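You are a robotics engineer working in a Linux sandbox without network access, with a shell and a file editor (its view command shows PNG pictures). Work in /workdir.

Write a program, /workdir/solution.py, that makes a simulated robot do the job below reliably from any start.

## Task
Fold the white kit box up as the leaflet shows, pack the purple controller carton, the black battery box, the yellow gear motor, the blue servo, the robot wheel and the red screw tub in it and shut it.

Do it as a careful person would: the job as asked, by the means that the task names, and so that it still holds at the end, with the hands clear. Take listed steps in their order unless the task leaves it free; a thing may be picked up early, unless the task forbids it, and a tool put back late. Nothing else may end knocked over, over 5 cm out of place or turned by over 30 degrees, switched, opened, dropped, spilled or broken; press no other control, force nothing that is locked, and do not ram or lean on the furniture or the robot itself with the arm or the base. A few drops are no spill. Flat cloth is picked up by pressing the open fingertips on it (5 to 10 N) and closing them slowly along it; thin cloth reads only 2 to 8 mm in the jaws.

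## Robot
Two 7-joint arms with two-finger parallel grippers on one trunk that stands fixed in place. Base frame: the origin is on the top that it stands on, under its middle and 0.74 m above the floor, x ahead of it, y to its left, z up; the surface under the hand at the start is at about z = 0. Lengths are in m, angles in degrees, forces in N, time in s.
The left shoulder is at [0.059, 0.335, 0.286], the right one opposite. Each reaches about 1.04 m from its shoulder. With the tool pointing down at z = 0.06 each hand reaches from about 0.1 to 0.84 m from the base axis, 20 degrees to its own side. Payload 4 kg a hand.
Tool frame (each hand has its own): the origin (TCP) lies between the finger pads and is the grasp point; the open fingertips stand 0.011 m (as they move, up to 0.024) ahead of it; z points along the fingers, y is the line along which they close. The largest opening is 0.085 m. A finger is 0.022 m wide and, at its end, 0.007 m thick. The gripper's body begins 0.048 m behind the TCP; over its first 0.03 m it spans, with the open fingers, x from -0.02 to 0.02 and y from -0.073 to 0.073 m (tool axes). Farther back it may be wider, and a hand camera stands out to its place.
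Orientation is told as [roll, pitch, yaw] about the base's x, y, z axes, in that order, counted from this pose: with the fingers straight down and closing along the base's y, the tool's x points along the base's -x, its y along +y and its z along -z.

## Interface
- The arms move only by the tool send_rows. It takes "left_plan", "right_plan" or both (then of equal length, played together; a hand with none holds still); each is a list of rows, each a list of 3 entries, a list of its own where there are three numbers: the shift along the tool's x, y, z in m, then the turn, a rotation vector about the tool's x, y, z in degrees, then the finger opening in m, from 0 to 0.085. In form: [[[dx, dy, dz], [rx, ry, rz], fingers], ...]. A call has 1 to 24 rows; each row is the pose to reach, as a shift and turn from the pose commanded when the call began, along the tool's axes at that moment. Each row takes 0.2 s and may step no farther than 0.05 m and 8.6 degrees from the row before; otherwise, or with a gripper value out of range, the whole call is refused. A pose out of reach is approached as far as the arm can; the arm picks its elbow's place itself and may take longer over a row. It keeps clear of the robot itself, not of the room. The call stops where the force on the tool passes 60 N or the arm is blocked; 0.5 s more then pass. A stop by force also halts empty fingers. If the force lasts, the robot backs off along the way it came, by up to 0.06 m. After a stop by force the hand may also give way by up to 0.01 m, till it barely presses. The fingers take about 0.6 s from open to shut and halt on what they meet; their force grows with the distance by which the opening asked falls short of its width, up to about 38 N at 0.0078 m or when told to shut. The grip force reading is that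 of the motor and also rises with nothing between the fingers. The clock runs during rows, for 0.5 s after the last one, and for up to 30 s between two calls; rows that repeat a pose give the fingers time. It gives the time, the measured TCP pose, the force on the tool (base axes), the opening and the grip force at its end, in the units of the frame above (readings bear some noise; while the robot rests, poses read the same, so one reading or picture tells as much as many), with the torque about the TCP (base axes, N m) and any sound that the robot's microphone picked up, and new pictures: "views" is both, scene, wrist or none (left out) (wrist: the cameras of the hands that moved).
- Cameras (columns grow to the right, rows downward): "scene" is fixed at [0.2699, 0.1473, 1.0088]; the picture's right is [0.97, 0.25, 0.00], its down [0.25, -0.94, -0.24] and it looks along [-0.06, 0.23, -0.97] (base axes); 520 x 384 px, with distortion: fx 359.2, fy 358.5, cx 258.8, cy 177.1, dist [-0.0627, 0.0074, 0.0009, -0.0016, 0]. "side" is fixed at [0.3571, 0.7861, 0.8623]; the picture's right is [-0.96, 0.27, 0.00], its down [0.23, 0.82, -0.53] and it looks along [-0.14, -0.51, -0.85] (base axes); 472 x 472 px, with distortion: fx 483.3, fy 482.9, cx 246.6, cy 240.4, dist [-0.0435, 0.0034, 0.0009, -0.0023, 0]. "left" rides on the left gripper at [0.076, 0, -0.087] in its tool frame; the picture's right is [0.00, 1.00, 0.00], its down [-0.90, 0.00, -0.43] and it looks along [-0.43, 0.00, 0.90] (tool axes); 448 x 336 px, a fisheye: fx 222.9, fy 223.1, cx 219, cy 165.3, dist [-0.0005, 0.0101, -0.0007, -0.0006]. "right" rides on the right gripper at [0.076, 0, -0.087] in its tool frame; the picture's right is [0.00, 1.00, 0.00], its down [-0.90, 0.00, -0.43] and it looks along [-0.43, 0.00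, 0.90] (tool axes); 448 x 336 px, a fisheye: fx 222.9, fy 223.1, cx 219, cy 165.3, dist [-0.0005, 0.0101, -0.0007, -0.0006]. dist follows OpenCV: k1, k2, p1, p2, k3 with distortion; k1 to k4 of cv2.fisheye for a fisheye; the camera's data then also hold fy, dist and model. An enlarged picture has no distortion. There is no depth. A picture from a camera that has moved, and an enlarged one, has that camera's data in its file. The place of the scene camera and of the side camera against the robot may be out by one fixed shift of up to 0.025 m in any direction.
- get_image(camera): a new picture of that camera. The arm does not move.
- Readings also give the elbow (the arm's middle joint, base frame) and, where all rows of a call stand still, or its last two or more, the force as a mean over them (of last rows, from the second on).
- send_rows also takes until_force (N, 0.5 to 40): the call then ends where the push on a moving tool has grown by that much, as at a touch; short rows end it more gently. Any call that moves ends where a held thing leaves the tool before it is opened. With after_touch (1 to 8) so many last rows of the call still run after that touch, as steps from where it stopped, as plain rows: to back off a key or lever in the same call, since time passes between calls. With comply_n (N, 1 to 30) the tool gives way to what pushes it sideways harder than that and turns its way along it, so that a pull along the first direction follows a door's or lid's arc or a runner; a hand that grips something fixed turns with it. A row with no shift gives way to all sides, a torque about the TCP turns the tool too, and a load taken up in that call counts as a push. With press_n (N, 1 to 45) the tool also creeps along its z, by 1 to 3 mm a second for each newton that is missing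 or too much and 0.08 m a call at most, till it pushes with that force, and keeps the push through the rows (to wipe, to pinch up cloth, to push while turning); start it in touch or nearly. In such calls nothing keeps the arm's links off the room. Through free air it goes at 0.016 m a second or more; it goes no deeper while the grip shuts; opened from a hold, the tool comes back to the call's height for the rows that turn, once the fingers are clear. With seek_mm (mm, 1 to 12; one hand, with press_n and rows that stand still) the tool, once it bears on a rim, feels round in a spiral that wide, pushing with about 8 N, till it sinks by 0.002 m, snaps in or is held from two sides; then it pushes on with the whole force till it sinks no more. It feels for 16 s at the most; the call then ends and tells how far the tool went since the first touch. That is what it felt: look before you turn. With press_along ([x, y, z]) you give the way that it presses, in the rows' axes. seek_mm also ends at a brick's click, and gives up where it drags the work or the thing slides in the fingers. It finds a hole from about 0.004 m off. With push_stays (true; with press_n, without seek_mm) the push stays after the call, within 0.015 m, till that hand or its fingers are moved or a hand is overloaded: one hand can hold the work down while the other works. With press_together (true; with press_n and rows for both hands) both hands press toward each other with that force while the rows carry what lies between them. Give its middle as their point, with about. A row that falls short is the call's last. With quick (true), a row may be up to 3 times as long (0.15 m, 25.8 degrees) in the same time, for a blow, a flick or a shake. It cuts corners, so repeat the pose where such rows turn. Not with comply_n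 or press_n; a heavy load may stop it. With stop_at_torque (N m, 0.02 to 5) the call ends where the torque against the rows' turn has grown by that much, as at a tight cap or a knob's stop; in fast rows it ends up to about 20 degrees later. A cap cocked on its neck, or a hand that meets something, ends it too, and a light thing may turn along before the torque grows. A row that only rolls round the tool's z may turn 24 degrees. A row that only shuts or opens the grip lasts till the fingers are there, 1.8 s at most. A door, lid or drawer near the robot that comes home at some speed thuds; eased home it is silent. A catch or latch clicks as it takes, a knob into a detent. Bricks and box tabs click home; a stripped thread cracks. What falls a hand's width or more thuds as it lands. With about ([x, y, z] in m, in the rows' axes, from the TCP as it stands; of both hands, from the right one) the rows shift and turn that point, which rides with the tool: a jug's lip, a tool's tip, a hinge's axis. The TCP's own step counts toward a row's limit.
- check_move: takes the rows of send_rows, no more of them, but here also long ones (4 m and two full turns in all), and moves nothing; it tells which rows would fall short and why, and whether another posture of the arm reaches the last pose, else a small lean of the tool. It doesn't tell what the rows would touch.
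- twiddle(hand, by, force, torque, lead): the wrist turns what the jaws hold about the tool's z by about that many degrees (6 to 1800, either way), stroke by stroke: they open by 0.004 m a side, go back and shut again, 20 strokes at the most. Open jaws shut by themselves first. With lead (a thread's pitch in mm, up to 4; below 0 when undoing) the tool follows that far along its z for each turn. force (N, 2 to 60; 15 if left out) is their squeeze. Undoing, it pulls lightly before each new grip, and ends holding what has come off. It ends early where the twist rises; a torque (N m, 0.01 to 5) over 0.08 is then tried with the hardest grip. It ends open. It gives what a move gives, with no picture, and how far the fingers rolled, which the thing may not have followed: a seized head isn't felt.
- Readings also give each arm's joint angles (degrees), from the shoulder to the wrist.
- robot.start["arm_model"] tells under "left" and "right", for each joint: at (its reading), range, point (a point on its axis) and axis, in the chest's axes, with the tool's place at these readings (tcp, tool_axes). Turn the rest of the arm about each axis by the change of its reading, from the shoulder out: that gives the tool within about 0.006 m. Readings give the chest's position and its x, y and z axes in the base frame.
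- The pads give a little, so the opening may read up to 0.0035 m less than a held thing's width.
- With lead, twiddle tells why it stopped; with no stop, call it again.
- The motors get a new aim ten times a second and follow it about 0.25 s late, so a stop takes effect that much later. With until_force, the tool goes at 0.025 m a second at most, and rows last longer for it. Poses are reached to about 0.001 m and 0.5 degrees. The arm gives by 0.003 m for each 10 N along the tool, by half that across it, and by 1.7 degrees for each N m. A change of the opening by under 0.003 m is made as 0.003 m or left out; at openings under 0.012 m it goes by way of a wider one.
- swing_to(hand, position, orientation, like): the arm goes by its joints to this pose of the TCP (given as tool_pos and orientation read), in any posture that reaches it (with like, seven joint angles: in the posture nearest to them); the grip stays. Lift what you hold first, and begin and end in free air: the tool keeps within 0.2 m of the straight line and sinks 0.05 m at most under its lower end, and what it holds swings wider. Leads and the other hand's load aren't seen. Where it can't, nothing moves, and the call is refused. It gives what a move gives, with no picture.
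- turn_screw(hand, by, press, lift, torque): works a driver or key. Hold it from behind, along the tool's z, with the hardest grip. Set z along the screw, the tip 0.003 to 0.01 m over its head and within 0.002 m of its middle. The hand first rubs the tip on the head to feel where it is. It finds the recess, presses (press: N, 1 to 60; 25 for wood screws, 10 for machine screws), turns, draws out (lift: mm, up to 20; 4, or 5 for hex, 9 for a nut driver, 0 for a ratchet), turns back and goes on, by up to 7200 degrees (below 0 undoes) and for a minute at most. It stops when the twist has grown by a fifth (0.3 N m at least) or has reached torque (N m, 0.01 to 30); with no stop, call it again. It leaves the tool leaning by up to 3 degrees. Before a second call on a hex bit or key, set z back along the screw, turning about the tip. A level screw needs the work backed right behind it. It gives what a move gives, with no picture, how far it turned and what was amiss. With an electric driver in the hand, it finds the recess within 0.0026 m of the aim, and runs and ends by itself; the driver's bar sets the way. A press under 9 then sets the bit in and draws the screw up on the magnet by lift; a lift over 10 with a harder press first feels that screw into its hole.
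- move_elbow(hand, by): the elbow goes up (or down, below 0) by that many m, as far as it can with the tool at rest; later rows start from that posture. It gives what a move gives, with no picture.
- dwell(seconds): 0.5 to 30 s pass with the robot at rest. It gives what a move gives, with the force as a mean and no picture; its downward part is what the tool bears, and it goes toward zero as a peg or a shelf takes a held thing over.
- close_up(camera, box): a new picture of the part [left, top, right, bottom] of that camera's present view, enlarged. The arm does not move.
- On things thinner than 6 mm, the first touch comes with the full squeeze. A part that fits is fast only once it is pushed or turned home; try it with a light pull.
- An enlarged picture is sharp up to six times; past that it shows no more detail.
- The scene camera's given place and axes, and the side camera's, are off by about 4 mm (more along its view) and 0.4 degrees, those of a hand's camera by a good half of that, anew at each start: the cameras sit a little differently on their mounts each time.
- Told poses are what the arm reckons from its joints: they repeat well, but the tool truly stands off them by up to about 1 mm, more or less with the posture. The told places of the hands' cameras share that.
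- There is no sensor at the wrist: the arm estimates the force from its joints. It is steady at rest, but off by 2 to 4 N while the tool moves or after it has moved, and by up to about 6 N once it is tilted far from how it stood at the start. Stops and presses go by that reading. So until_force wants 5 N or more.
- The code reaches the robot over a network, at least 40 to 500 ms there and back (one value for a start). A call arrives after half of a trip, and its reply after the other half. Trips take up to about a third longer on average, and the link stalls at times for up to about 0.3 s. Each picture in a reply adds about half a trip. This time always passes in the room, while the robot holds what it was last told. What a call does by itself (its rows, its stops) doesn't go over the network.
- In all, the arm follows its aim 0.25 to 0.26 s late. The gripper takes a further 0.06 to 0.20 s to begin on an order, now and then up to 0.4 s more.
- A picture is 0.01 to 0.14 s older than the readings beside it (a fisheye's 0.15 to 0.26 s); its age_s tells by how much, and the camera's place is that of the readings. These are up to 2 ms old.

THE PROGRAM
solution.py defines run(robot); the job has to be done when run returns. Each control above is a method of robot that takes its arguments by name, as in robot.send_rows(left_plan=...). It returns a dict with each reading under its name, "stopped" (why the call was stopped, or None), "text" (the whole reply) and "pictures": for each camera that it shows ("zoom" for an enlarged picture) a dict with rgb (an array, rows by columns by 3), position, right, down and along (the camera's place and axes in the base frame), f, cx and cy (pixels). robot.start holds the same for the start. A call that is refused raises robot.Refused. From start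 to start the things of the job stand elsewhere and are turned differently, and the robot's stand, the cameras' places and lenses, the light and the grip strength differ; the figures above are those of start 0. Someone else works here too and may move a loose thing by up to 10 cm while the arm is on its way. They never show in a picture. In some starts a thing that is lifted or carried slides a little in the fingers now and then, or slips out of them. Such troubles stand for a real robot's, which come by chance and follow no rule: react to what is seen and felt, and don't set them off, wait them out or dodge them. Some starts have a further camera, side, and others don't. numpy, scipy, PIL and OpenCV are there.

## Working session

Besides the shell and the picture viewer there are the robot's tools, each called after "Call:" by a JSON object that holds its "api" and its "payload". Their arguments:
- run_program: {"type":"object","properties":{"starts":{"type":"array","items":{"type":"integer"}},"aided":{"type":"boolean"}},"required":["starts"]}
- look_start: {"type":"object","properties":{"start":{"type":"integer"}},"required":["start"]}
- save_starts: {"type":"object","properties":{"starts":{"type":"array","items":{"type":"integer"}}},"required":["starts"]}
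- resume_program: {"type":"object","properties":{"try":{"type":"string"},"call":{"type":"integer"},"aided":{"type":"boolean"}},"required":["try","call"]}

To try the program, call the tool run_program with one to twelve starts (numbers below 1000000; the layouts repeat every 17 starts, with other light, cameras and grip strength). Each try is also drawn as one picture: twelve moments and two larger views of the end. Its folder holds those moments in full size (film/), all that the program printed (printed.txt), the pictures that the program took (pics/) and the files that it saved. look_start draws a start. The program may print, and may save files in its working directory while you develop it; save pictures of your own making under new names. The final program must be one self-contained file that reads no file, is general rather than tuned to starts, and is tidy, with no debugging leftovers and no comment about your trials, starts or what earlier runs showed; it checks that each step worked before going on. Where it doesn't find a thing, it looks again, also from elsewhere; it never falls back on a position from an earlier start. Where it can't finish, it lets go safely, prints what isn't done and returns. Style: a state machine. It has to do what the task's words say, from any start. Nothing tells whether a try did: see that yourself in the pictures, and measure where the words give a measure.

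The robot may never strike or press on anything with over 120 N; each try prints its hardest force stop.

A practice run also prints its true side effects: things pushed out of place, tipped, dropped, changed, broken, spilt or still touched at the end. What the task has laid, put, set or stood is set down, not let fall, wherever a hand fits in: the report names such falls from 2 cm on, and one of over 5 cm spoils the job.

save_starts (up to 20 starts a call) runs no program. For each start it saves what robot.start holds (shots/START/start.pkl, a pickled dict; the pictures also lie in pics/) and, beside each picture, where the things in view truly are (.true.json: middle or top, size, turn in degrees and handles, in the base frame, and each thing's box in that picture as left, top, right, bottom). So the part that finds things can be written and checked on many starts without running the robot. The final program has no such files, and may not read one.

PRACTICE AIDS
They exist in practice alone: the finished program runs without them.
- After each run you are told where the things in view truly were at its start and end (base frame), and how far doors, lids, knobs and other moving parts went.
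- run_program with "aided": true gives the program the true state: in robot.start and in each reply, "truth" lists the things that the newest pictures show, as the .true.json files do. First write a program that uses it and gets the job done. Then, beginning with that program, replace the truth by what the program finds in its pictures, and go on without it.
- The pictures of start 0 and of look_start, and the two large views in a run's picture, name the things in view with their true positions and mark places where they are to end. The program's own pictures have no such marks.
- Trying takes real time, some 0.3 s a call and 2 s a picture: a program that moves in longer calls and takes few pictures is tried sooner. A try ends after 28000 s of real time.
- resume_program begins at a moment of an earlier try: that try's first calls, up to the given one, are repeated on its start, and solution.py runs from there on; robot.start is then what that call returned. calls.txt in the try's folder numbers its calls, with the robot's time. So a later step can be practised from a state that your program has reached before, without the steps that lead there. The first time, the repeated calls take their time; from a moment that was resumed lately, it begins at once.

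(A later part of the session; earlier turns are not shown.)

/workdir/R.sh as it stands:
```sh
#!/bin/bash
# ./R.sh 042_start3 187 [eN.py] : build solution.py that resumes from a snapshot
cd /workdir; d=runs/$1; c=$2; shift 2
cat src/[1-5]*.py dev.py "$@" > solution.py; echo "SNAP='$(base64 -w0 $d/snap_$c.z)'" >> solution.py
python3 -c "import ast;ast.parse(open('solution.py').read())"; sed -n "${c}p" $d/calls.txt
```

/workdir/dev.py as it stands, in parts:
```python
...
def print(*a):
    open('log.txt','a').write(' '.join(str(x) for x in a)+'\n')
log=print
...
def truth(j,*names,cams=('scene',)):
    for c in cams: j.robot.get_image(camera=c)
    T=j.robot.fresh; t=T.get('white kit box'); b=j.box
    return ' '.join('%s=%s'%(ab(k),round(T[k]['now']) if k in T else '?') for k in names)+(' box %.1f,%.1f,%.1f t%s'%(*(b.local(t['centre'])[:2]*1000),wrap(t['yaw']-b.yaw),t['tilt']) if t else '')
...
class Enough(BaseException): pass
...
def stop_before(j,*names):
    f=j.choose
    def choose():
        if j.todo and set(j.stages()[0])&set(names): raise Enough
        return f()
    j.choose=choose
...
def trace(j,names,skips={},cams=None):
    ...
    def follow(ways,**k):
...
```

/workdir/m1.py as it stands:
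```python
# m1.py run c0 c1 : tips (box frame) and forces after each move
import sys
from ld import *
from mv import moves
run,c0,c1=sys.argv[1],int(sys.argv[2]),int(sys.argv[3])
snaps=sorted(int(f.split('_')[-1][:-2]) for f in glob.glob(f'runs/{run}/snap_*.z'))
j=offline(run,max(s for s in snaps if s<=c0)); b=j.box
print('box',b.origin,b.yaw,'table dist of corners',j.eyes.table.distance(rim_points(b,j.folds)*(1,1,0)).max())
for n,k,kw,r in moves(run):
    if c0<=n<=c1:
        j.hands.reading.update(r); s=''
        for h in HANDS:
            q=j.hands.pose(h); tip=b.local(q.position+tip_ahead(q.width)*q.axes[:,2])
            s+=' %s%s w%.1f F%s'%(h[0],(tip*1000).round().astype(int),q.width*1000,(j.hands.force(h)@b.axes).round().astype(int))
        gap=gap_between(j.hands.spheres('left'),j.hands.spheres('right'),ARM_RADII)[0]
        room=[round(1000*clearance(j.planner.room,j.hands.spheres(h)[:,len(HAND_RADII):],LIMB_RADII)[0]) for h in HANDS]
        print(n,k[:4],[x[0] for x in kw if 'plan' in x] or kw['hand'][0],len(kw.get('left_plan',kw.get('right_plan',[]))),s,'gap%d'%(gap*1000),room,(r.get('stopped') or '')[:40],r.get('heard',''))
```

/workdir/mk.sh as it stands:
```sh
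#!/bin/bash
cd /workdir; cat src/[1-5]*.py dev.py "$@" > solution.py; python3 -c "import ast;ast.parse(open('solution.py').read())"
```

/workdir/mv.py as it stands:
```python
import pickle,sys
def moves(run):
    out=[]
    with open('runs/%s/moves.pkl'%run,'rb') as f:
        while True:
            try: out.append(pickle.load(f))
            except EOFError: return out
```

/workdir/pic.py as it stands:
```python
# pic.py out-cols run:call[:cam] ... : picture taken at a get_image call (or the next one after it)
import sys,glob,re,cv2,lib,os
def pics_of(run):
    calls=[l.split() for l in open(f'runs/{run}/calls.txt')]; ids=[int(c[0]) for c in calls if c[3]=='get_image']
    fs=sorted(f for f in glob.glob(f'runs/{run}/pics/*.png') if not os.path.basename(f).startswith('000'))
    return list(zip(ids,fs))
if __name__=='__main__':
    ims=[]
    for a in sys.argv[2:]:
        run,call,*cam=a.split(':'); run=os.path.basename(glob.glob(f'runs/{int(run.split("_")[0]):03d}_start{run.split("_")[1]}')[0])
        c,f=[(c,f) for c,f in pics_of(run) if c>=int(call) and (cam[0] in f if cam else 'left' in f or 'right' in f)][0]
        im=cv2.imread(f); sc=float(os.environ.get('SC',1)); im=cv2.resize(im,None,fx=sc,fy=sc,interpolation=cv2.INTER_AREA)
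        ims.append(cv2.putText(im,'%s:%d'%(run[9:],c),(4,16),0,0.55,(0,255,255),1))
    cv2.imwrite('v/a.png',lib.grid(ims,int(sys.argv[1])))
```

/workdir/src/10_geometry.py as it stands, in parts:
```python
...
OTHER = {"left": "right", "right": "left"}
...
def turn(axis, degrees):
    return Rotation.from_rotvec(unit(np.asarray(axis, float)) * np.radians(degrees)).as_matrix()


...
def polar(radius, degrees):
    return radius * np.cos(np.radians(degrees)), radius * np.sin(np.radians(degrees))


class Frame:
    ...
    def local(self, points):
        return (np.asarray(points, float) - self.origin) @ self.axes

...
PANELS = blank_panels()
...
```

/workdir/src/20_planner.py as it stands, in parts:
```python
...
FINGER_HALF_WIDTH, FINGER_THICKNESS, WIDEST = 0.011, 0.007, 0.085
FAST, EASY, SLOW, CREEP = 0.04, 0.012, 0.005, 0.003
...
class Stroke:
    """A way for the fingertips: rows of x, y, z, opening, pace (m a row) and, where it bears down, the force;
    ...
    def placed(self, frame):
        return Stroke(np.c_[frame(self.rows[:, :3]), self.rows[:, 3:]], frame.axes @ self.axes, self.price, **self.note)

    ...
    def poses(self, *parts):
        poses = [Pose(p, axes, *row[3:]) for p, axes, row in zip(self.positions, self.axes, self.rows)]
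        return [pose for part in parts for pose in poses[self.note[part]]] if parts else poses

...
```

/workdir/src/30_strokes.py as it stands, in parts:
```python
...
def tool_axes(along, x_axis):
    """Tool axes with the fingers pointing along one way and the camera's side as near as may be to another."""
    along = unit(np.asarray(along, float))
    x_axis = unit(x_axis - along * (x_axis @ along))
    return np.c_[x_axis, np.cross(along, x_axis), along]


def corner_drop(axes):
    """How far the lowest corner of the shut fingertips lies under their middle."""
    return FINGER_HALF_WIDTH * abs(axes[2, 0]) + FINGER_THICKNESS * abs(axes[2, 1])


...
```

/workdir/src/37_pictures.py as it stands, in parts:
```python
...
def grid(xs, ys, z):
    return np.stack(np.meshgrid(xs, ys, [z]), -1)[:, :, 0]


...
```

```bash
cd /workdir && python3 pic.py 4 74_194:42:left 74_194:42:right 74_194:46 74_194:51:left 74_194:51:right 74_194:59:left 74_194:59:right 74_194:63 74_194:68:left 74_194:68:right 74_194:102:left 74_194:102:right
```

```text
(no output)
```

View /workdir/v/a.png

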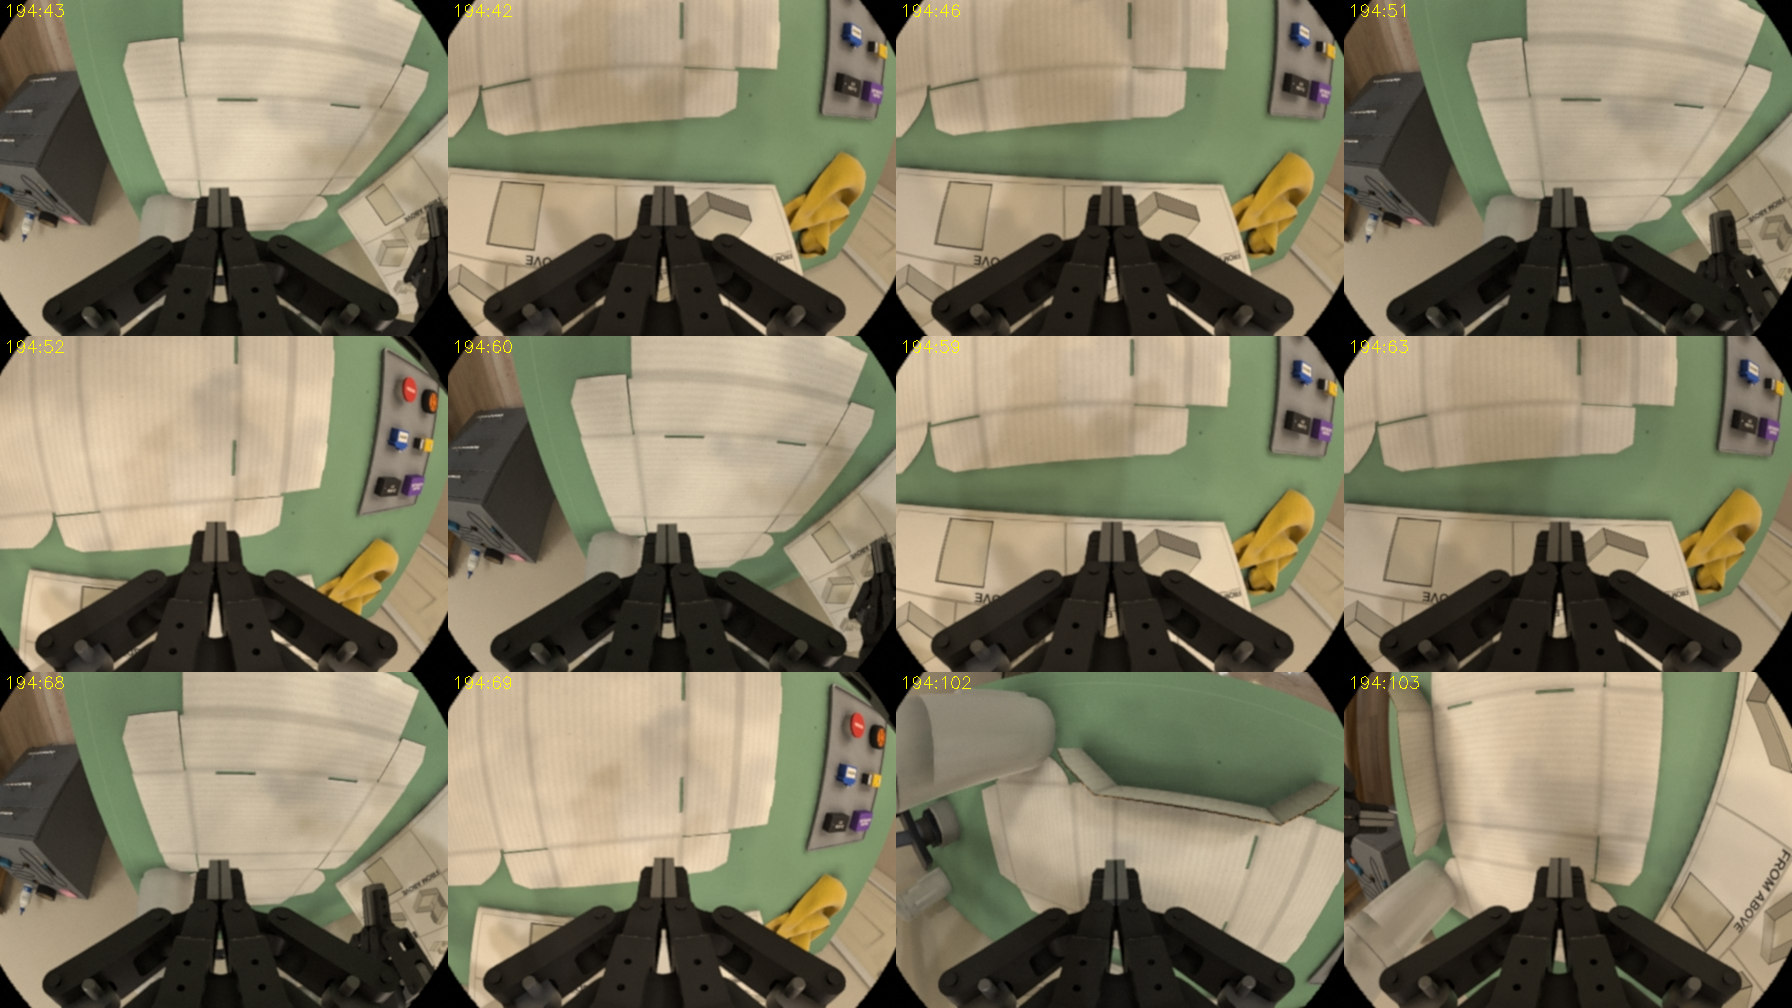

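```bash
cd /workdir && cat > e29.py <<'E'
def dev_hook(j):
    stop_before(j,'left front ear')
E
./mk.sh e29.py
```

```text
(no output)
```

Call:
{"api": "run_program", "payload": {"starts": [194], "aided": true}}

```text
start 194: the program ran to its end; ended at 296 s after 161 calls; force stops 0; side effects: none; picture: runs/076_start194/film.png
truly, at the start (base frame, m): white kit box middle [0.288, 0.365, 0.001], turned 143.0 degrees; purple controller carton middle [0.616, 0.633, 0.013], turned -127.0 degrees; white kit box inside top [0.288, 0.365, 0.002], turned 143.0 degrees; black battery box middle [0.562, 0.563, 0.013], turned -130.0 degrees; yellow gear motor middle [0.555, 0.679, 0.014], turned -126.0 degrees; blue servo middle [0.503, 0.608, 0.012], turned -129.0 degrees; robot wheel middle [0.495, 0.726, 0.013], turned -125.0 degrees; red screw tub middle [0.441, 0.656, 0.014], turned -128.0 degrees; white kit box inner wall middle [0.384, 0.492, 0.001], turned to -0.0 degrees (shut 90.0, open 0.0); white kit box wall top middle [0.367, 0.469, 0.001], turned to -0.0 degrees (shut 90.0, open 0.0); box leaflet middle [0.524, 0.168, 0.133], turned -137.0 degrees; white kit box front wall middle [0.35, 0.446, 0.001], turned to -0.0 degrees (shut 90.0, open 0.0); white kit box left front ear middle [0.451, 0.369, 0.001], turned to -0.0 degrees (shut 90.0, open 0.0); white kit box left lid wing middle [0.26, 0.133, 0.001], turned to 0.0 degrees (shut 90.0, open 0.0); white kit box left back ear middle [0.329, 0.208, 0.001], turned to 0.0 degrees (shut 90.0, open 0.0); white kit box right front ear middle [0.248, 0.523, 0.001], turned to -0.0 degrees (shut 90.0, open 0.0)
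truly, at the end (base frame, m): white kit box middle [0.313, 0.404, 0.001], turned 96.0 degrees; purple controller carton middle [0.616, 0.633, 0.013], turned -127.0 degrees; white kit box inside top [0.311, 0.404, 0.002], turned 96.0 degrees; black battery box middle [0.562, 0.563, 0.013], turned -130.0 degrees; yellow gear motor middle [0.555, 0.679, 0.014], turned -126.0 degrees; blue servo middle [0.503, 0.608, 0.012], turned -129.0 degrees; robot wheel middle [0.495, 0.726, 0.013], turned -125.0 degrees; red screw tub middle [0.441, 0.656, 0.014], turned -128.0 degrees; white kit box left side middle [0.324, 0.301, 0.028], turned to 84.7 degrees (shut 90.0, open 0.0); white kit box right side middle [0.302, 0.506, 0.028], turned to 86.3 degrees (shut 90.0, open 0.0); white kit box right front ear middle [0.395, 0.534, 0.026], turned to -36.8 degrees (shut 90.0, open 0.0); white kit box left front ear middle [0.421, 0.295, 0.026], turned to -35.1 degrees (shut 90.0, open 0.0); white kit box front wall middle [0.413, 0.415, 0.001], turned to 0.0 degrees (shut 90.0, open 0.0); white kit box left back ear middle [0.232, 0.274, 0.026], turned to -37.7 degrees (shut 90.0, open 0.0); white kit box wall top middle [0.442, 0.418, 0.001], turned to 0.0 degrees (shut 90.0, open 0.0); white kit box inner wall middle [0.47, 0.422, 0.001], turned to 0.0 degrees (shut 90.0, open 0.0)
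truly, parts that move: white kit box inner wall turns from 90 (shut) to 0 (open) degrees: -0 at the start, -0 to -0 on the way, 0 at the end; white kit box wall top turns from 90 (shut) to 0 (open) degrees: -0 at the start, -0 to -0 on the way, 0 at the end; white kit box front wall turns from 90 (shut) to 0 (open) degrees: -0 at the start, -0 to 0.1 on the way, 0 at the end; white kit box left front ear turns from 90 (shut) to 0 (open) degrees: -0 at the start, -72.4 to 0.2 on the way, -35.1 at the end; white kit box left lid wing turns from 90 (shut) to 0 (open) degrees: 0 at the start, 0 to 0.1 on the way, 0.1 at the end; white kit box left back ear turns from 90 (shut) to 0 (open) degrees: 0 at the start, -76.4 to 0.4 on the way, -37.7 at the end; white kit box right front ear turns from 90 (shut) to 0 (open) degrees: -0 at the start, -75.8 to 0.1 on the way, -36.8 at the end; white kit box back wall turns from 90 (shut) to 0 (open) degrees: -0 at the start, -0 to 0.3 on the way, 0 at the end
```

```bash
cd /workdir && cat runs/076_start194/log.txt | cut -c1-200; python3 m1.py 076_start194 40 70 | cut -c1-200
```

```text
SURVEY None t=0 call=0 
     leriscsi seen box 290,364,142 d0.7 err -1.9,-1.3,-0.1 
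   cpu survey 26
FOLD left side t=56 call=31 m17 r z[ 0.  -0.2] x[1. 0.] @[-174  -30] | l z[0.  0.5] x[-1.  0.] @[ 75 -50]
     rilesc seen box 290,364,142 d0.7 err -2.0,-1.0,-0.1 
     ri seen box 290,364,142 d1.1 err -2.1,-1.0,-0.1 
CHECK left side t=100 call=48 
     leriscsi seen box 289,364,142 d0.8 err -1.8,-0.4,-0.3 
   -> FAILED ls=0/? lfe=0/? lbe=0/? pinch None moved 0,0  votes [    0 -2282 -3369 -4297 -4252 -7738 -5449]
FOLD left side t=103 call=53 m18 r z[ 0.  -0.2] x[1. 0.] @[-174  -30] | l z[0.  0.5] x[-1.  0.] @[ 75 -50]
     rilesc seen box 289,364,142 d0.7 err -1.8,-0.4,-0.3 
     ri seen box 289,364,142 d1.1 err -1.9,-0.5,-0.3 
CHECK left side t=126 call=64 
     leriscsi seen box 288,363,142 d0.8 err -2.2,-0.2,0.5 
   -> FAILED ls=0/? lfe=-1/? lbe=0/? pinch None moved 1,-1  votes [    0 -2236 -3391 -4300 -4238 -7889 -5494]
SLIDE left side t=129 call=69 
     move ('left', {}, 4, array([0.307, 0.381]), 142)
     lesc seen box 289,364,142 d0.8 err -2.5,-0.7,0.5 
     lescsi seen box 297,373,142 d0.9 err -1.9,-0.4,0.2 
     lescsi seen box 303,378,142 d0.9 err -2.6,-0.6,0.0 
     lesc seen box 303,379,142 d0.8 err -1.9,-0.6,0.0 
   cpu slide 10
FOLD right side t=152 call=86 m13 l z[0.  0.4] x[-1.  0.] @[174  30] | r z[ 0.3 -0. ] x[-0. -1.] @[-75  50]
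     lerisc seen box 303,379,141 d0.7 err -1.6,-0.8,-0.1 
     le seen box 303,380,141 d1.1 err -1.3,-1.2,-0.1 
CHECK right side t=178 call=98 
     leriscsi seen box 304,378,141 d0.8 err -1.6,-1.2,-0.2 
   -> OK rs=85/86 rfe=-37/-37 rbe=-39/-40 pinch None moved 1,0  votes [-6835 -6772 -7220 -4348 -2487 -3705     0]
FOLD left side t=178 call=102 m14 r z[ 0.  -0.2] x[1. 0.] @[-174  -15] | l z[0.  0.5] x[-1.  0.] @[ 75 -50]
     rilesc seen box 304,378,141 d0.7 err -1.6,-1.0,-0.2 
     ri seen box 305,378,141 d1.0 err -1.6,-1.2,-0.2 
CHECK left side t=205 call=114 
     leriscsi seen box 304,378,141 d0.7 err -2.1,-0.7,0.5 
   -> FAILED ls=0/? lfe=0/? lbe=0/? pinch None moved 1,-1  votes [    0 -2204 -3270 -4264 -4242 -7888 -5491]
FOLD left side t=208 call=119 m8 r z[ 0.  -0.2] x[1. 0.] @[-174  -15] | l z[0.  0.5] x[-1.  0.] @[ 75 -50]
     rilesc seen box 304,378,141 d0.7 err -2.0,-0.8,0.5 
     ri seen box 304,378,141 d1.0 err -1.9,-0.9,0.5 
CHECK left side t=230 call=130 
     leriscsi seen box 303,378,141 d0.7 err -1.8,-0.4,0.4 
   -> FAILED ls=0/? lfe=0/? lbe=0/? pinch None moved 0,0  votes [    0 -2271 -3361 -4299 -4302 -7928 -5541]
SLIDE left side t=233 call=135 
     move ('left', {'wall': 'right side'}, 13, array([0.312, 0.405]), 96)
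     lesc seen box 303,378,141 d0.7 err -2.0,-0.6,0.3 
     lesc seen box 315,403,96 d0.9 err -1.2,-1.9,0.4 
   cpu slide 18
FOLD left side t=269 call=145 m13 r z[ 0.  -0.2] x[1. 0.] @[-174  -15] | l z[-0.5  0. ] x[ 0.9 -0. ] @[ 30 -50]
     rilesc seen box 314,402,96 d0.7 err -1.3,-1.8,0.3 
     ri seen box 314,402,96 d1.0 err -1.7,-1.6,0.4 
CHECK left side t=295 call=157 
     leriscsi seen box 314,403,96 d0.7 err -1.0,-1.6,0.4 
   -> OK ls=84/85 lfe=-36/-35 lbe=-36/-38 pinch None moved 0,0  votes [-6102 -6104 -5851 -3210 -1664 -3077     0]
ENOUGH
box [0.2903 0.3649 0.    ] 142.86491852900778 table dist of corners -0.045817016246183506
43 send ['l'] 7  l[ 75 -50   2] w0.0 F[-2  0 17] r[-174  -30  102] w0.0 F[0 0 0] gap111 [274, 103]  
45 send ['r'] 24  l[ 75 -50   2] w0.0 F[-1  0 17] r[-174  -31   13] w0.0 F[0 0 0] gap87 [274, 105]  
46 send ['r'] 24  l[ 75 -50   2] w0.0 F[-1  0 17] r[-73 -30   4] w0.0 F[-1 -1  0] gap41 [274, 120]  
47 send ['r'] 8  l[ 75 -50   2] w0.0 F[-1  0 17] r[-73 -30 101] w0.0 F[-1  1  0] gap66 [274, 118]  
48 send ['l'] 6  l[ 75 -76 102] w0.0 F[1 0 2] r[-73 -30 101] w0.0 F[-1  1  0] gap57 [366, 118]  
53 send ['r'] 2  l[ 75 -75 102] w0.0 F[1 1 2] r[-73 -28 115] w85.0 F[-1  1  0] gap56 [364, 118]  
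54 swin r 0  l[ 75 -75 102] w0.0 F[1 1 2] r[-174  -26  114] w85.0 F[-1 -1 -2] gap108 [364, 81]  
55 send ['r', 'l'] 2  l[ 75 -75 102] w0.0 F[1 1 2] r[-174  -28  101] w0.0 F[-1 -1 -2] gap109 [364, 81]  
59 send ['l'] 7  l[ 74 -50   2] w0.0 F[ 0 -1 17] r[-174  -28  101] w0.0 F[-1 -1 -2] gap111 [276, 81]  
61 send ['r'] 24  l[ 74 -50   2] w0.0 F[ 0 -1 17] r[-175  -28   12] w0.0 F[ 0  0 -1] gap88 [276, 79]  
62 send ['r'] 24  l[ 74 -50   2] w0.0 F[ 0  0 17] r[-73 -29   4] w0.0 F[-1  0  0] gap40 [276, 102]  
63 send ['r'] 8  l[ 74 -50   2] w0.0 F[ 0  0 17] r[-73 -29 101] w0.0 F[-1  1 -1] gap64 [276, 102]  
64 send ['l'] 6  l[ 75 -75 102] w0.0 F[0 1 1] r[-73 -29 100] w0.0 F[-1  1 -1] gap57 [365, 102]  
69 send ['r'] 2  l[ 75 -75 102] w0.0 F[0 1 1] r[-73 -27 114] w85.0 F[ 0  1 -1] gap57 [364, 102]  
70 swin r 0  l[ 75 -75 102] w0.0 F[0 1 1] r[-274  236  361] w85.0 F[-1 -1  1] gap279 [364, 85]  
```

```bash
cd /workdir && cat > e30.py <<'E'
def dev_hook(j):
    trace(j,('left side',),cams=('left','right'))
    f=j.check
    def check(): raise Enough
    j.check=check
E
./R.sh 076_start194 31 e30.py
```

```text
31 56.3 s get_image
```

Call:
{"api": "resume_program", "payload": {"try": "076_start194", "call": 31, "aided": true}}

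```text
start 194: the program ran to its end; ended at 115 s after 93 calls; force stops 0; side effects: none; picture: runs/077_start194/film.png
truly, at the start (base frame, m): white kit box middle [0.288, 0.365, 0.001], turned 143.0 degrees; purple controller carton middle [0.616, 0.633, 0.013], turned -127.0 degrees; white kit box inside top [0.288, 0.365, 0.002], turned 143.0 degrees; black battery box middle [0.562, 0.563, 0.013], turned -130.0 degrees; yellow gear motor middle [0.555, 0.679, 0.014], turned -126.0 degrees; blue servo middle [0.503, 0.608, 0.012], turned -129.0 degrees; robot wheel middle [0.495, 0.726, 0.013], turned -125.0 degrees; red screw tub middle [0.441, 0.656, 0.014], turned -128.0 degrees; white kit box inner wall middle [0.384, 0.492, 0.001], turned to -0.0 degrees (shut 90.0, open 0.0); white kit box wall top middle [0.367, 0.469, 0.001], turned to -0.0 degrees (shut 90.0, open 0.0); box leaflet middle [0.524, 0.168, 0.133], turned -137.0 degrees; white kit box front wall middle [0.35, 0.446, 0.001], turned to -0.0 degrees (shut 90.0, open 0.0); white kit box left front ear middle [0.451, 0.369, 0.001], turned to -0.0 degrees (shut 90.0, open 0.0); white kit box left lid wing middle [0.26, 0.133, 0.001], turned to 0.0 degrees (shut 90.0, open 0.0); white kit box left back ear middle [0.329, 0.208, 0.001], turned to 0.0 degrees (shut 90.0, open 0.0); white kit box right front ear middle [0.248, 0.523, 0.001], turned to -0.0 degrees (shut 90.0, open 0.0)
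truly, at the end (base frame, m): white kit box middle [0.288, 0.365, 0.001], turned 143.0 degrees; purple controller carton middle [0.616, 0.633, 0.013], turned -127.0 degrees; white kit box inside top [0.287, 0.365, 0.002], turned 143.0 degrees; black battery box middle [0.562, 0.563, 0.013], turned -130.0 degrees; yellow gear motor middle [0.555, 0.679, 0.014], turned -126.0 degrees; blue servo middle [0.503, 0.608, 0.012], turned -129.0 degrees; robot wheel middle [0.495, 0.726, 0.013], turned -125.0 degrees; red screw tub middle [0.441, 0.656, 0.014], turned -128.0 degrees; white kit box right front ear middle [0.248, 0.523, 0.001], turned to 0.0 degrees (shut 90.0, open 0.0); white kit box left side middle [0.39, 0.288, 0.001], turned to -0.0 degrees (shut 90.0, open 0.0); white kit box front wall middle [0.349, 0.446, 0.001], turned to 0.0 degrees (shut 90.0, open 0.0); white kit box wall top middle [0.367, 0.469, 0.001], turned to -0.0 degrees (shut 90.0, open 0.0); white kit box left front ear middle [0.451, 0.369, 0.001], turned to 0.0 degrees (shut 90.0, open 0.0); white kit box inner wall middle [0.384, 0.492, 0.001], turned to -0.0 degrees (shut 90.0, open 0.0); white kit box right side middle [0.186, 0.443, 0.001], turned to 0.1 degrees (shut 90.0, open 0.0); white kit box left back ear middle [0.328, 0.208, 0.001], turned to 0.0 degrees (shut 90.0, open 0.0)
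truly, parts that move: white kit box inner wall turns from 90 (shut) to 0 (open) degrees: -0 at the start, -0 to -0 on the way, -0 at the end; white kit box wall top turns from 90 (shut) to 0 (open) degrees: -0 at the start, -0 to -0 on the way, -0 at the end; white kit box front wall turns from 90 (shut) to 0 (open) degrees: -0 at the start, -0 to -0 on the way, 0 at the end; white kit box left front ear turns from 90 (shut) to 0 (open) degrees: -0 at the start, -0 to -0 on the way, 0 at the end; white kit box left lid wing turns from 90 (shut) to 0 (open) degrees: 0 at the start, 0 to 0 on the way, 0 at the end; white kit box left back ear turns from 90 (shut) to 0 (open) degrees: 0 at the start, 0 to 0 on the way, 0 at the end; white kit box right front ear turns from 90 (shut) to 0 (open) degrees: -0 at the start, -0 to -0 on the way, 0 at the end; white kit box back wall turns from 90 (shut) to 0 (open) degrees: -0 at the start, -0 to -0 on the way, -0 at the end
```

```bash
cd /workdir && cat runs/077_start194/log.txt | cut -c1-200; python3 - <<'E'
import glob,cv2,lib
fs=sorted(glob.glob('/workdir/runs/077_start194/pics/*.png'))
r=[f for f in fs if 'right' in f]; print(len(r))
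cv2.imwrite('/workdir/v/a.png',lib.grid([cv2.resize(cv2.imread(f)[130:250,140:300],None,fx=2.5,fy=2.5,interpolation=cv2.INTER_CUBIC) for f in r[3:11]],4))
E
```

```text
FOLD left side t=56 call=31 m17 r z[ 0.  -0.2] x[1. 0.] @[-174  -30] | l z[0.  0.5] x[-1.  0.] @[ 75 -50]
     rilesc seen box 290,364,142 d0.7 err -2.0,-1.0,-0.1 
     ri seen box 290,364,142 d1.1 err -2.0,-1.1,-0.0 
   0 tip [-174  -30  102] w0.0 F[ 0 -1 -1] ls=0 box 2.0,1.1,0.0 t0
   1 tip [-174  -31   13] w0.0 F[0 0 1] ls=0 box 2.0,1.1,0.0 t0
   2 tip [-174  -30    1] w0.0 F[0 0 2] ls=0 box 2.0,1.1,0.0 t0
   3 tip [-163  -30    0] w0.0 F[-4 -1  0] ls=0 box 2.0,1.1,0.0 t0
   4 tip [-163  -30    7] w0.0 F[-5  1 -2] ls=7 box 2.6,0.3,0.0 t0
   5 tip [-162  -30   12] w0.0 F[-5  0 -3] ls=12 box 2.6,0.3,0.0 t0
   6 tip [-153  -30   26] w0.0 F[-1 -1 -2] ls=0 box 2.6,0.3,0.0 t0
   7 tip [-146  -31   37] w0.0 F[ 0  1 -2] ls=0 box 2.6,0.3,0.0 t0
   8 tip [-135  -30   44] w0.0 F[-1  0 -1] ls=0 box 2.6,0.3,0.0 t0
   9 tip [-174  -30   38] w0.0 F[ 0 -1 -1] ls=0 box 2.6,0.3,0.0 t0
  10 tip [-174  -30   11] w0.0 F[-1  1  1] ls=0 box 2.6,0.3,0.0 t0
  11 tip [-162  -31    5] w0.0 F[-1  0  1] ls=0 box 2.6,0.3,0.0 t0
  12 tip [-146  -30   21] w0.0 F[-1  1  0] ls=0 box 2.6,0.3,0.0 t0
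  13 tip [-138  -30   32] w0.0 F[-1  0 -1] ls=0 box 2.6,0.3,0.0 t0
  14 tip [-126  -30   38] w0.0 F[-2  1 -1] ls=0 box 2.6,0.3,0.0 t0
  15 tip [-113  -30   41] w0.0 F[-1  1 -1] ls=0 box 2.6,0.3,0.0 t0
  16 tip [-101  -30   40] w0.0 F[ 0  0 -1] ls=0 box 2.6,0.3,0.0 t0
  17 tip [-89 -30  36] w0.0 F[ 0 -1 -1] ls=0 box 2.6,0.3,0.0 t0
  18 tip [-80 -30  27] w0.0 F[-1 -1  0] ls=0 box 2.6,0.3,0.0 t0
  19 tip [-74 -30  16] w0.0 F[-1 -2  0] ls=0 box 2.6,0.3,0.0 t0
  20 tip [-73 -30   3] w0.0 F[-1 -1  0] ls=0 box 2.6,0.3,0.0 t0
  21 tip [-73 -30   4] w0.0 F[-1 -1  0] ls=0 box 2.6,0.3,0.0 t0
  22 tip [-73 -30   4] w0.0 F[-1 -1  0] ls=0 box 2.6,0.3,0.0 t0
  23 tip [-73 -30   4] w0.0 F[-1 -1  0] ls=0 box 2.6,0.3,0.0 t0
  24 tip [-73 -30   4] w0.0 F[-1 -1  0] ls=0 box 2.0,1.1,0.0 t0
  25 tip [-73 -30  62] w0.0 F[ 0  1 -2] ls=0 box 2.0,1.1,0.0 t0
  26 tip [-73 -30 102] w0.0 F[ 0 -2 -2] ls=0 box 2.0,1.1,0.0 t0
ENOUGH
29
```

View /workdir/v/a.png

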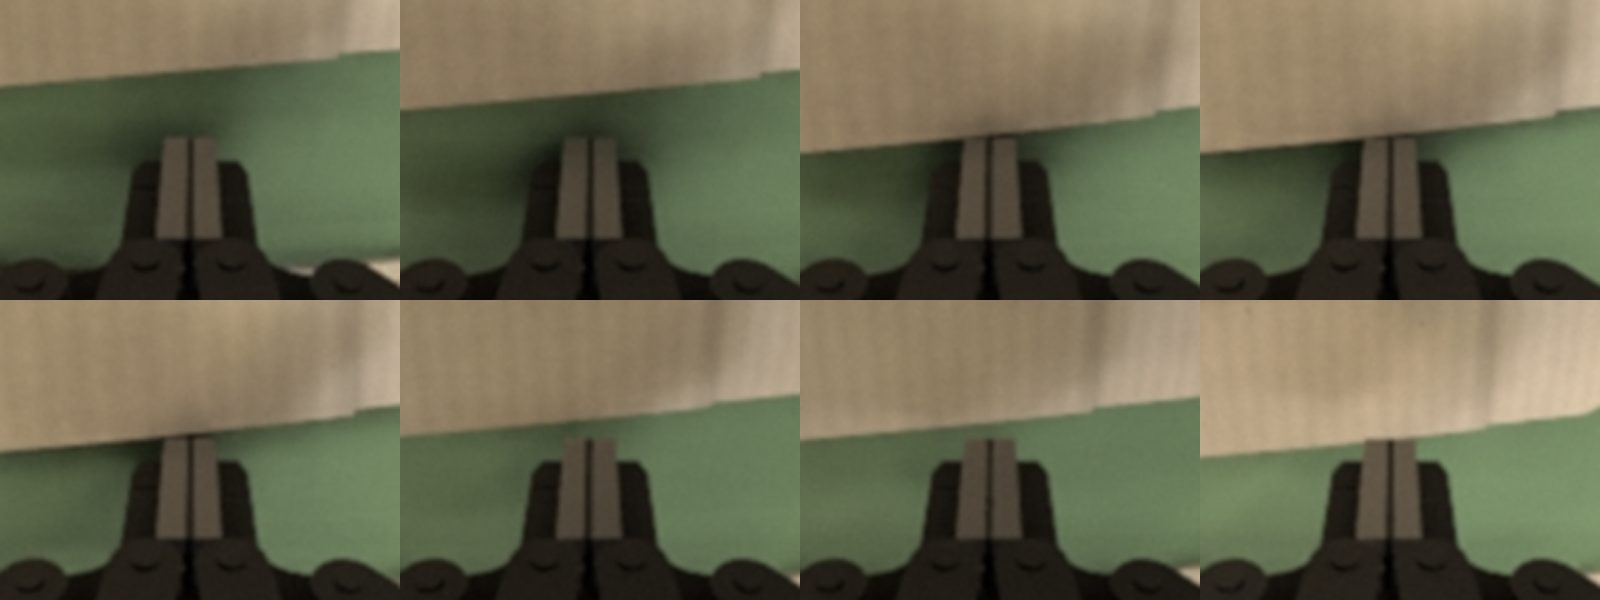

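```bash
cd /workdir && cat > e31.tmpl <<'E'
VARIANTS=%s
def dev_hook(j):
    def play(choice,*a,**k):
        P=PANELS[j.step]; h=choice.hand; L=P.length
        st=choice.stroke; ax0=P.hinge.axes.T@st.axes[0]; along=P.hinge.local(st.rows[0,:3])[1]; facing=np.sign(ax0[0,0]); lean0=np.degrees(np.arctan2(ax0[1,2],-ax0[2,2]))
        for v in VARIANTS:
            v={**dict(d0=-0.002,d=-0.0015,bite=0.005,lean=lean0,tilt=0,pace=0.007,angles=(8,16,30,45),grow=0),**v}
            axes=turn(Y,v['tilt'])@turn(X,v['lean'])@tool_axes(-Z,facing*X); r=L-v['bite']
            way=[(L+0.009,0.02,FAST),(L+0.009,0.01,FAST),(L+0.009,v['d0'],SLOW),(r,v['d'],SLOW)]+[(*polar(r-v['grow']*min(a/16,1),a),v['pace']) for a in v['angles']]
            rows=[(o+FINGER_HALF_WIDTH,along,u+corner_drop(axes),0,p) for o,u,p in way]
            s=Stroke(rows,axes).placed(P.hinge).placed(j.box)
            j.hands.follow({h:s.poses()})
            t=truth(j,j.step,cams=(OTHER[h],h)); log(v,t)
            if j.robot.fresh[j.step]['now']>8: raise Enough
        raise Enough
    j.play=play
E
python3 - <<'E'
open('/workdir/e31.py','w').write(open('/workdir/e31.tmpl').read()%"[{},dict(d0=-0.003,d=-0.0025),dict(d0=-0.004,d=-0.0035),dict(d0=-0.005,d=-0.005),dict(tilt=-2),dict(bite=0.0065),dict(bite=0.008)]")
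E
./R.sh 076_start194 31 e31.py; sed -n '/^def corner_drop/,/^def lean_price/p' src/30_strokes.py; grep -n "^FAST\|SLOW.*=\|FINGER_HALF_WIDTH.*=" src/*.py | head
```

```text
31 56.3 s get_image
def corner_drop(axes):
    """How far the lowest corner of the shut fingertips lies under their middle."""
    return FINGER_HALF_WIDTH * abs(axes[2, 0]) + FINGER_THICKNESS * abs(axes[2, 1])


def lean_price(degrees, free=45.0):
src/20_planner.py:8:FINGER_HALF_WIDTH, FINGER_THICKNESS, WIDEST = 0.011, 0.007, 0.085
src/20_planner.py:9:FAST, EASY, SLOW, CREEP = 0.04, 0.012, 0.005, 0.003
src/30_strokes.py:155:        squeeze=[(-0.002, 0.009, 0, 0, SLOW)] * 4, ease=[(-0.0045, 0.009, 0.005, 0, FAST)],
src/30_strokes.py:156:        release=[(-0.0125, 0.009, 0.02, 0, SLOW)] * 2, leave=[(-0.0125, HOVER, 0.02, 0, 0.02)])
src/30_strokes.py:181:                touch=[(*top, 0, SLOW, STEADYING_FORCE)], seat=[(*top, 0, SLOW, SEATING_FORCE)] * 3,
src/30_strokes.py:290:        rows, parts = in_parts(hold=hold, wait=[hold[1][:4] + (SLOW,), tuck[0]], push=tuck[1:5], guide=tuck[5:6],
```

Call:
{"api": "resume_program", "payload": {"try": "076_start194", "call": 31, "aided": true}}

```text
start 194: the program ran to its end; ended at 106 s after 30 calls; force stops 0; side effects: kit box is still touched; kit box left side is still touched; picture: runs/078_start194/film.png
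truly, at the start (base frame, m): white kit box middle [0.288, 0.365, 0.001], turned 143.0 degrees; purple controller carton middle [0.616, 0.633, 0.013], turned -127.0 degrees; white kit box inside top [0.288, 0.365, 0.002], turned 143.0 degrees; black battery box middle [0.562, 0.563, 0.013], turned -130.0 degrees; yellow gear motor middle [0.555, 0.679, 0.014], turned -126.0 degrees; blue servo middle [0.503, 0.608, 0.012], turned -129.0 degrees; robot wheel middle [0.495, 0.726, 0.013], turned -125.0 degrees; red screw tub middle [0.441, 0.656, 0.014], turned -128.0 degrees; white kit box inner wall middle [0.384, 0.492, 0.001], turned to -0.0 degrees (shut 90.0, open 0.0); white kit box wall top middle [0.367, 0.469, 0.001], turned to -0.0 degrees (shut 90.0, open 0.0); box leaflet middle [0.524, 0.168, 0.133], turned -137.0 degrees; white kit box front wall middle [0.35, 0.446, 0.001], turned to -0.0 degrees (shut 90.0, open 0.0); white kit box left front ear middle [0.451, 0.369, 0.001], turned to -0.0 degrees (shut 90.0, open 0.0); white kit box left lid wing middle [0.26, 0.133, 0.001], turned to 0.0 degrees (shut 90.0, open 0.0); white kit box left back ear middle [0.329, 0.208, 0.001], turned to 0.0 degrees (shut 90.0, open 0.0); white kit box right front ear middle [0.248, 0.523, 0.001], turned to -0.0 degrees (shut 90.0, open 0.0)
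truly, at the end (base frame, m): white kit box middle [0.286, 0.365, 0.001], turned 142.0 degrees; purple controller carton middle [0.616, 0.633, 0.013], turned -127.0 degrees; white kit box inside top [0.285, 0.364, 0.002], turned 142.0 degrees; black battery box middle [0.562, 0.563, 0.013], turned -130.0 degrees; yellow gear motor middle [0.555, 0.679, 0.014], turned -126.0 degrees; blue servo middle [0.503, 0.608, 0.012], turned -129.0 degrees; robot wheel middle [0.495, 0.726, 0.013], turned -125.0 degrees; red screw tub middle [0.441, 0.656, 0.014], turned -128.0 degrees; white kit box left side middle [0.382, 0.29, 0.018], turned to 38.7 degrees (shut 90.0, open 0.0); white kit box right front ear middle [0.249, 0.523, 0.001], turned to 0.0 degrees (shut 90.0, open 0.0); white kit box right side middle [0.186, 0.444, 0.001], turned to 0.0 degrees (shut 90.0, open 0.0); white kit box front wall middle [0.349, 0.445, 0.001], turned to 0.0 degrees (shut 90.0, open 0.0); white kit box left front ear middle [0.444, 0.37, 0.017], turned to 0.0 degrees (shut 90.0, open 0.0); white kit box wall top middle [0.366, 0.467, 0.001], turned to -0.0 degrees (shut 90.0, open 0.0); white kit box inner wall middle [0.384, 0.49, 0.001], turned to -0.0 degrees (shut 90.0, open 0.0); white kit box left back ear middle [0.32, 0.211, 0.017], turned to 0.0 degrees (shut 90.0, open 0.0)
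truly, parts that move: white kit box inner wall turns from 90 (shut) to 0 (open) degrees: -0 at the start, -0 to -0 on the way, -0 at the end; white kit box wall top turns from 90 (shut) to 0 (open) degrees: -0 at the start, -0 to -0 on the way, -0 at the end; white kit box front wall turns from 90 (shut) to 0 (open) degrees: -0 at the start, -0 to -0 on the way, 0 at the end; white kit box left front ear turns from 90 (shut) to 0 (open) degrees: -0 at the start, -0 to -0 on the way, 0 at the end; white kit box left lid wing turns from 90 (shut) to 0 (open) degrees: 0 at the start, 0 to 0 on the way, 0 at the end; white kit box left back ear turns from 90 (shut) to 0 (open) degrees: 0 at the start, 0 to 0 on the way, 0 at the end; white kit box right front ear turns from 90 (shut) to 0 (open) degrees: -0 at the start, -0 to -0 on the way, 0 at the end; white kit box back wall turns from 90 (shut) to 0 (open) degrees: -0 at the start, -0 to -0 on the way, -0 at the end
```

```bash
cd /workdir && tail -n +4 runs/078_start194/log.txt | cut -c1-220
```

```text
{'d0': -0.002, 'd': -0.0015, 'bite': 0.005, 'lean': np.float64(12.0), 'tilt': 0, 'pace': 0.007, 'angles': (8, 16, 30, 45), 'grow': 0} ls=0 box 2.1,1.1,0.0 t0
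{'d0': -0.003, 'd': -0.0025, 'bite': 0.005, 'lean': np.float64(12.0), 'tilt': 0, 'pace': 0.007, 'angles': (8, 16, 30, 45), 'grow': 0} ls=0 box 2.9,1.7,-1.0 t0
{'d0': -0.004, 'd': -0.0035, 'bite': 0.005, 'lean': np.float64(12.0), 'tilt': 0, 'pace': 0.007, 'angles': (8, 16, 30, 45), 'grow': 0} ls=0 box 2.9,1.7,-1.0 t0
{'d0': -0.005, 'd': -0.005, 'bite': 0.005, 'lean': np.float64(12.0), 'tilt': 0, 'pace': 0.007, 'angles': (8, 16, 30, 45), 'grow': 0} ls=0 box 2.9,1.7,-1.0 t0
{'d0': -0.002, 'd': -0.0015, 'bite': 0.005, 'lean': np.float64(12.0), 'tilt': -2, 'pace': 0.007, 'angles': (8, 16, 30, 45), 'grow': 0} ls=0 box 2.9,1.7,-1.0 t0
{'d0': -0.002, 'd': -0.0015, 'bite': 0.0065, 'lean': np.float64(12.0), 'tilt': 0, 'pace': 0.007, 'angles': (8, 16, 30, 45), 'grow': 0} ls=39 box 3.7,2.3,-1.0 t0
ENOUGH
```

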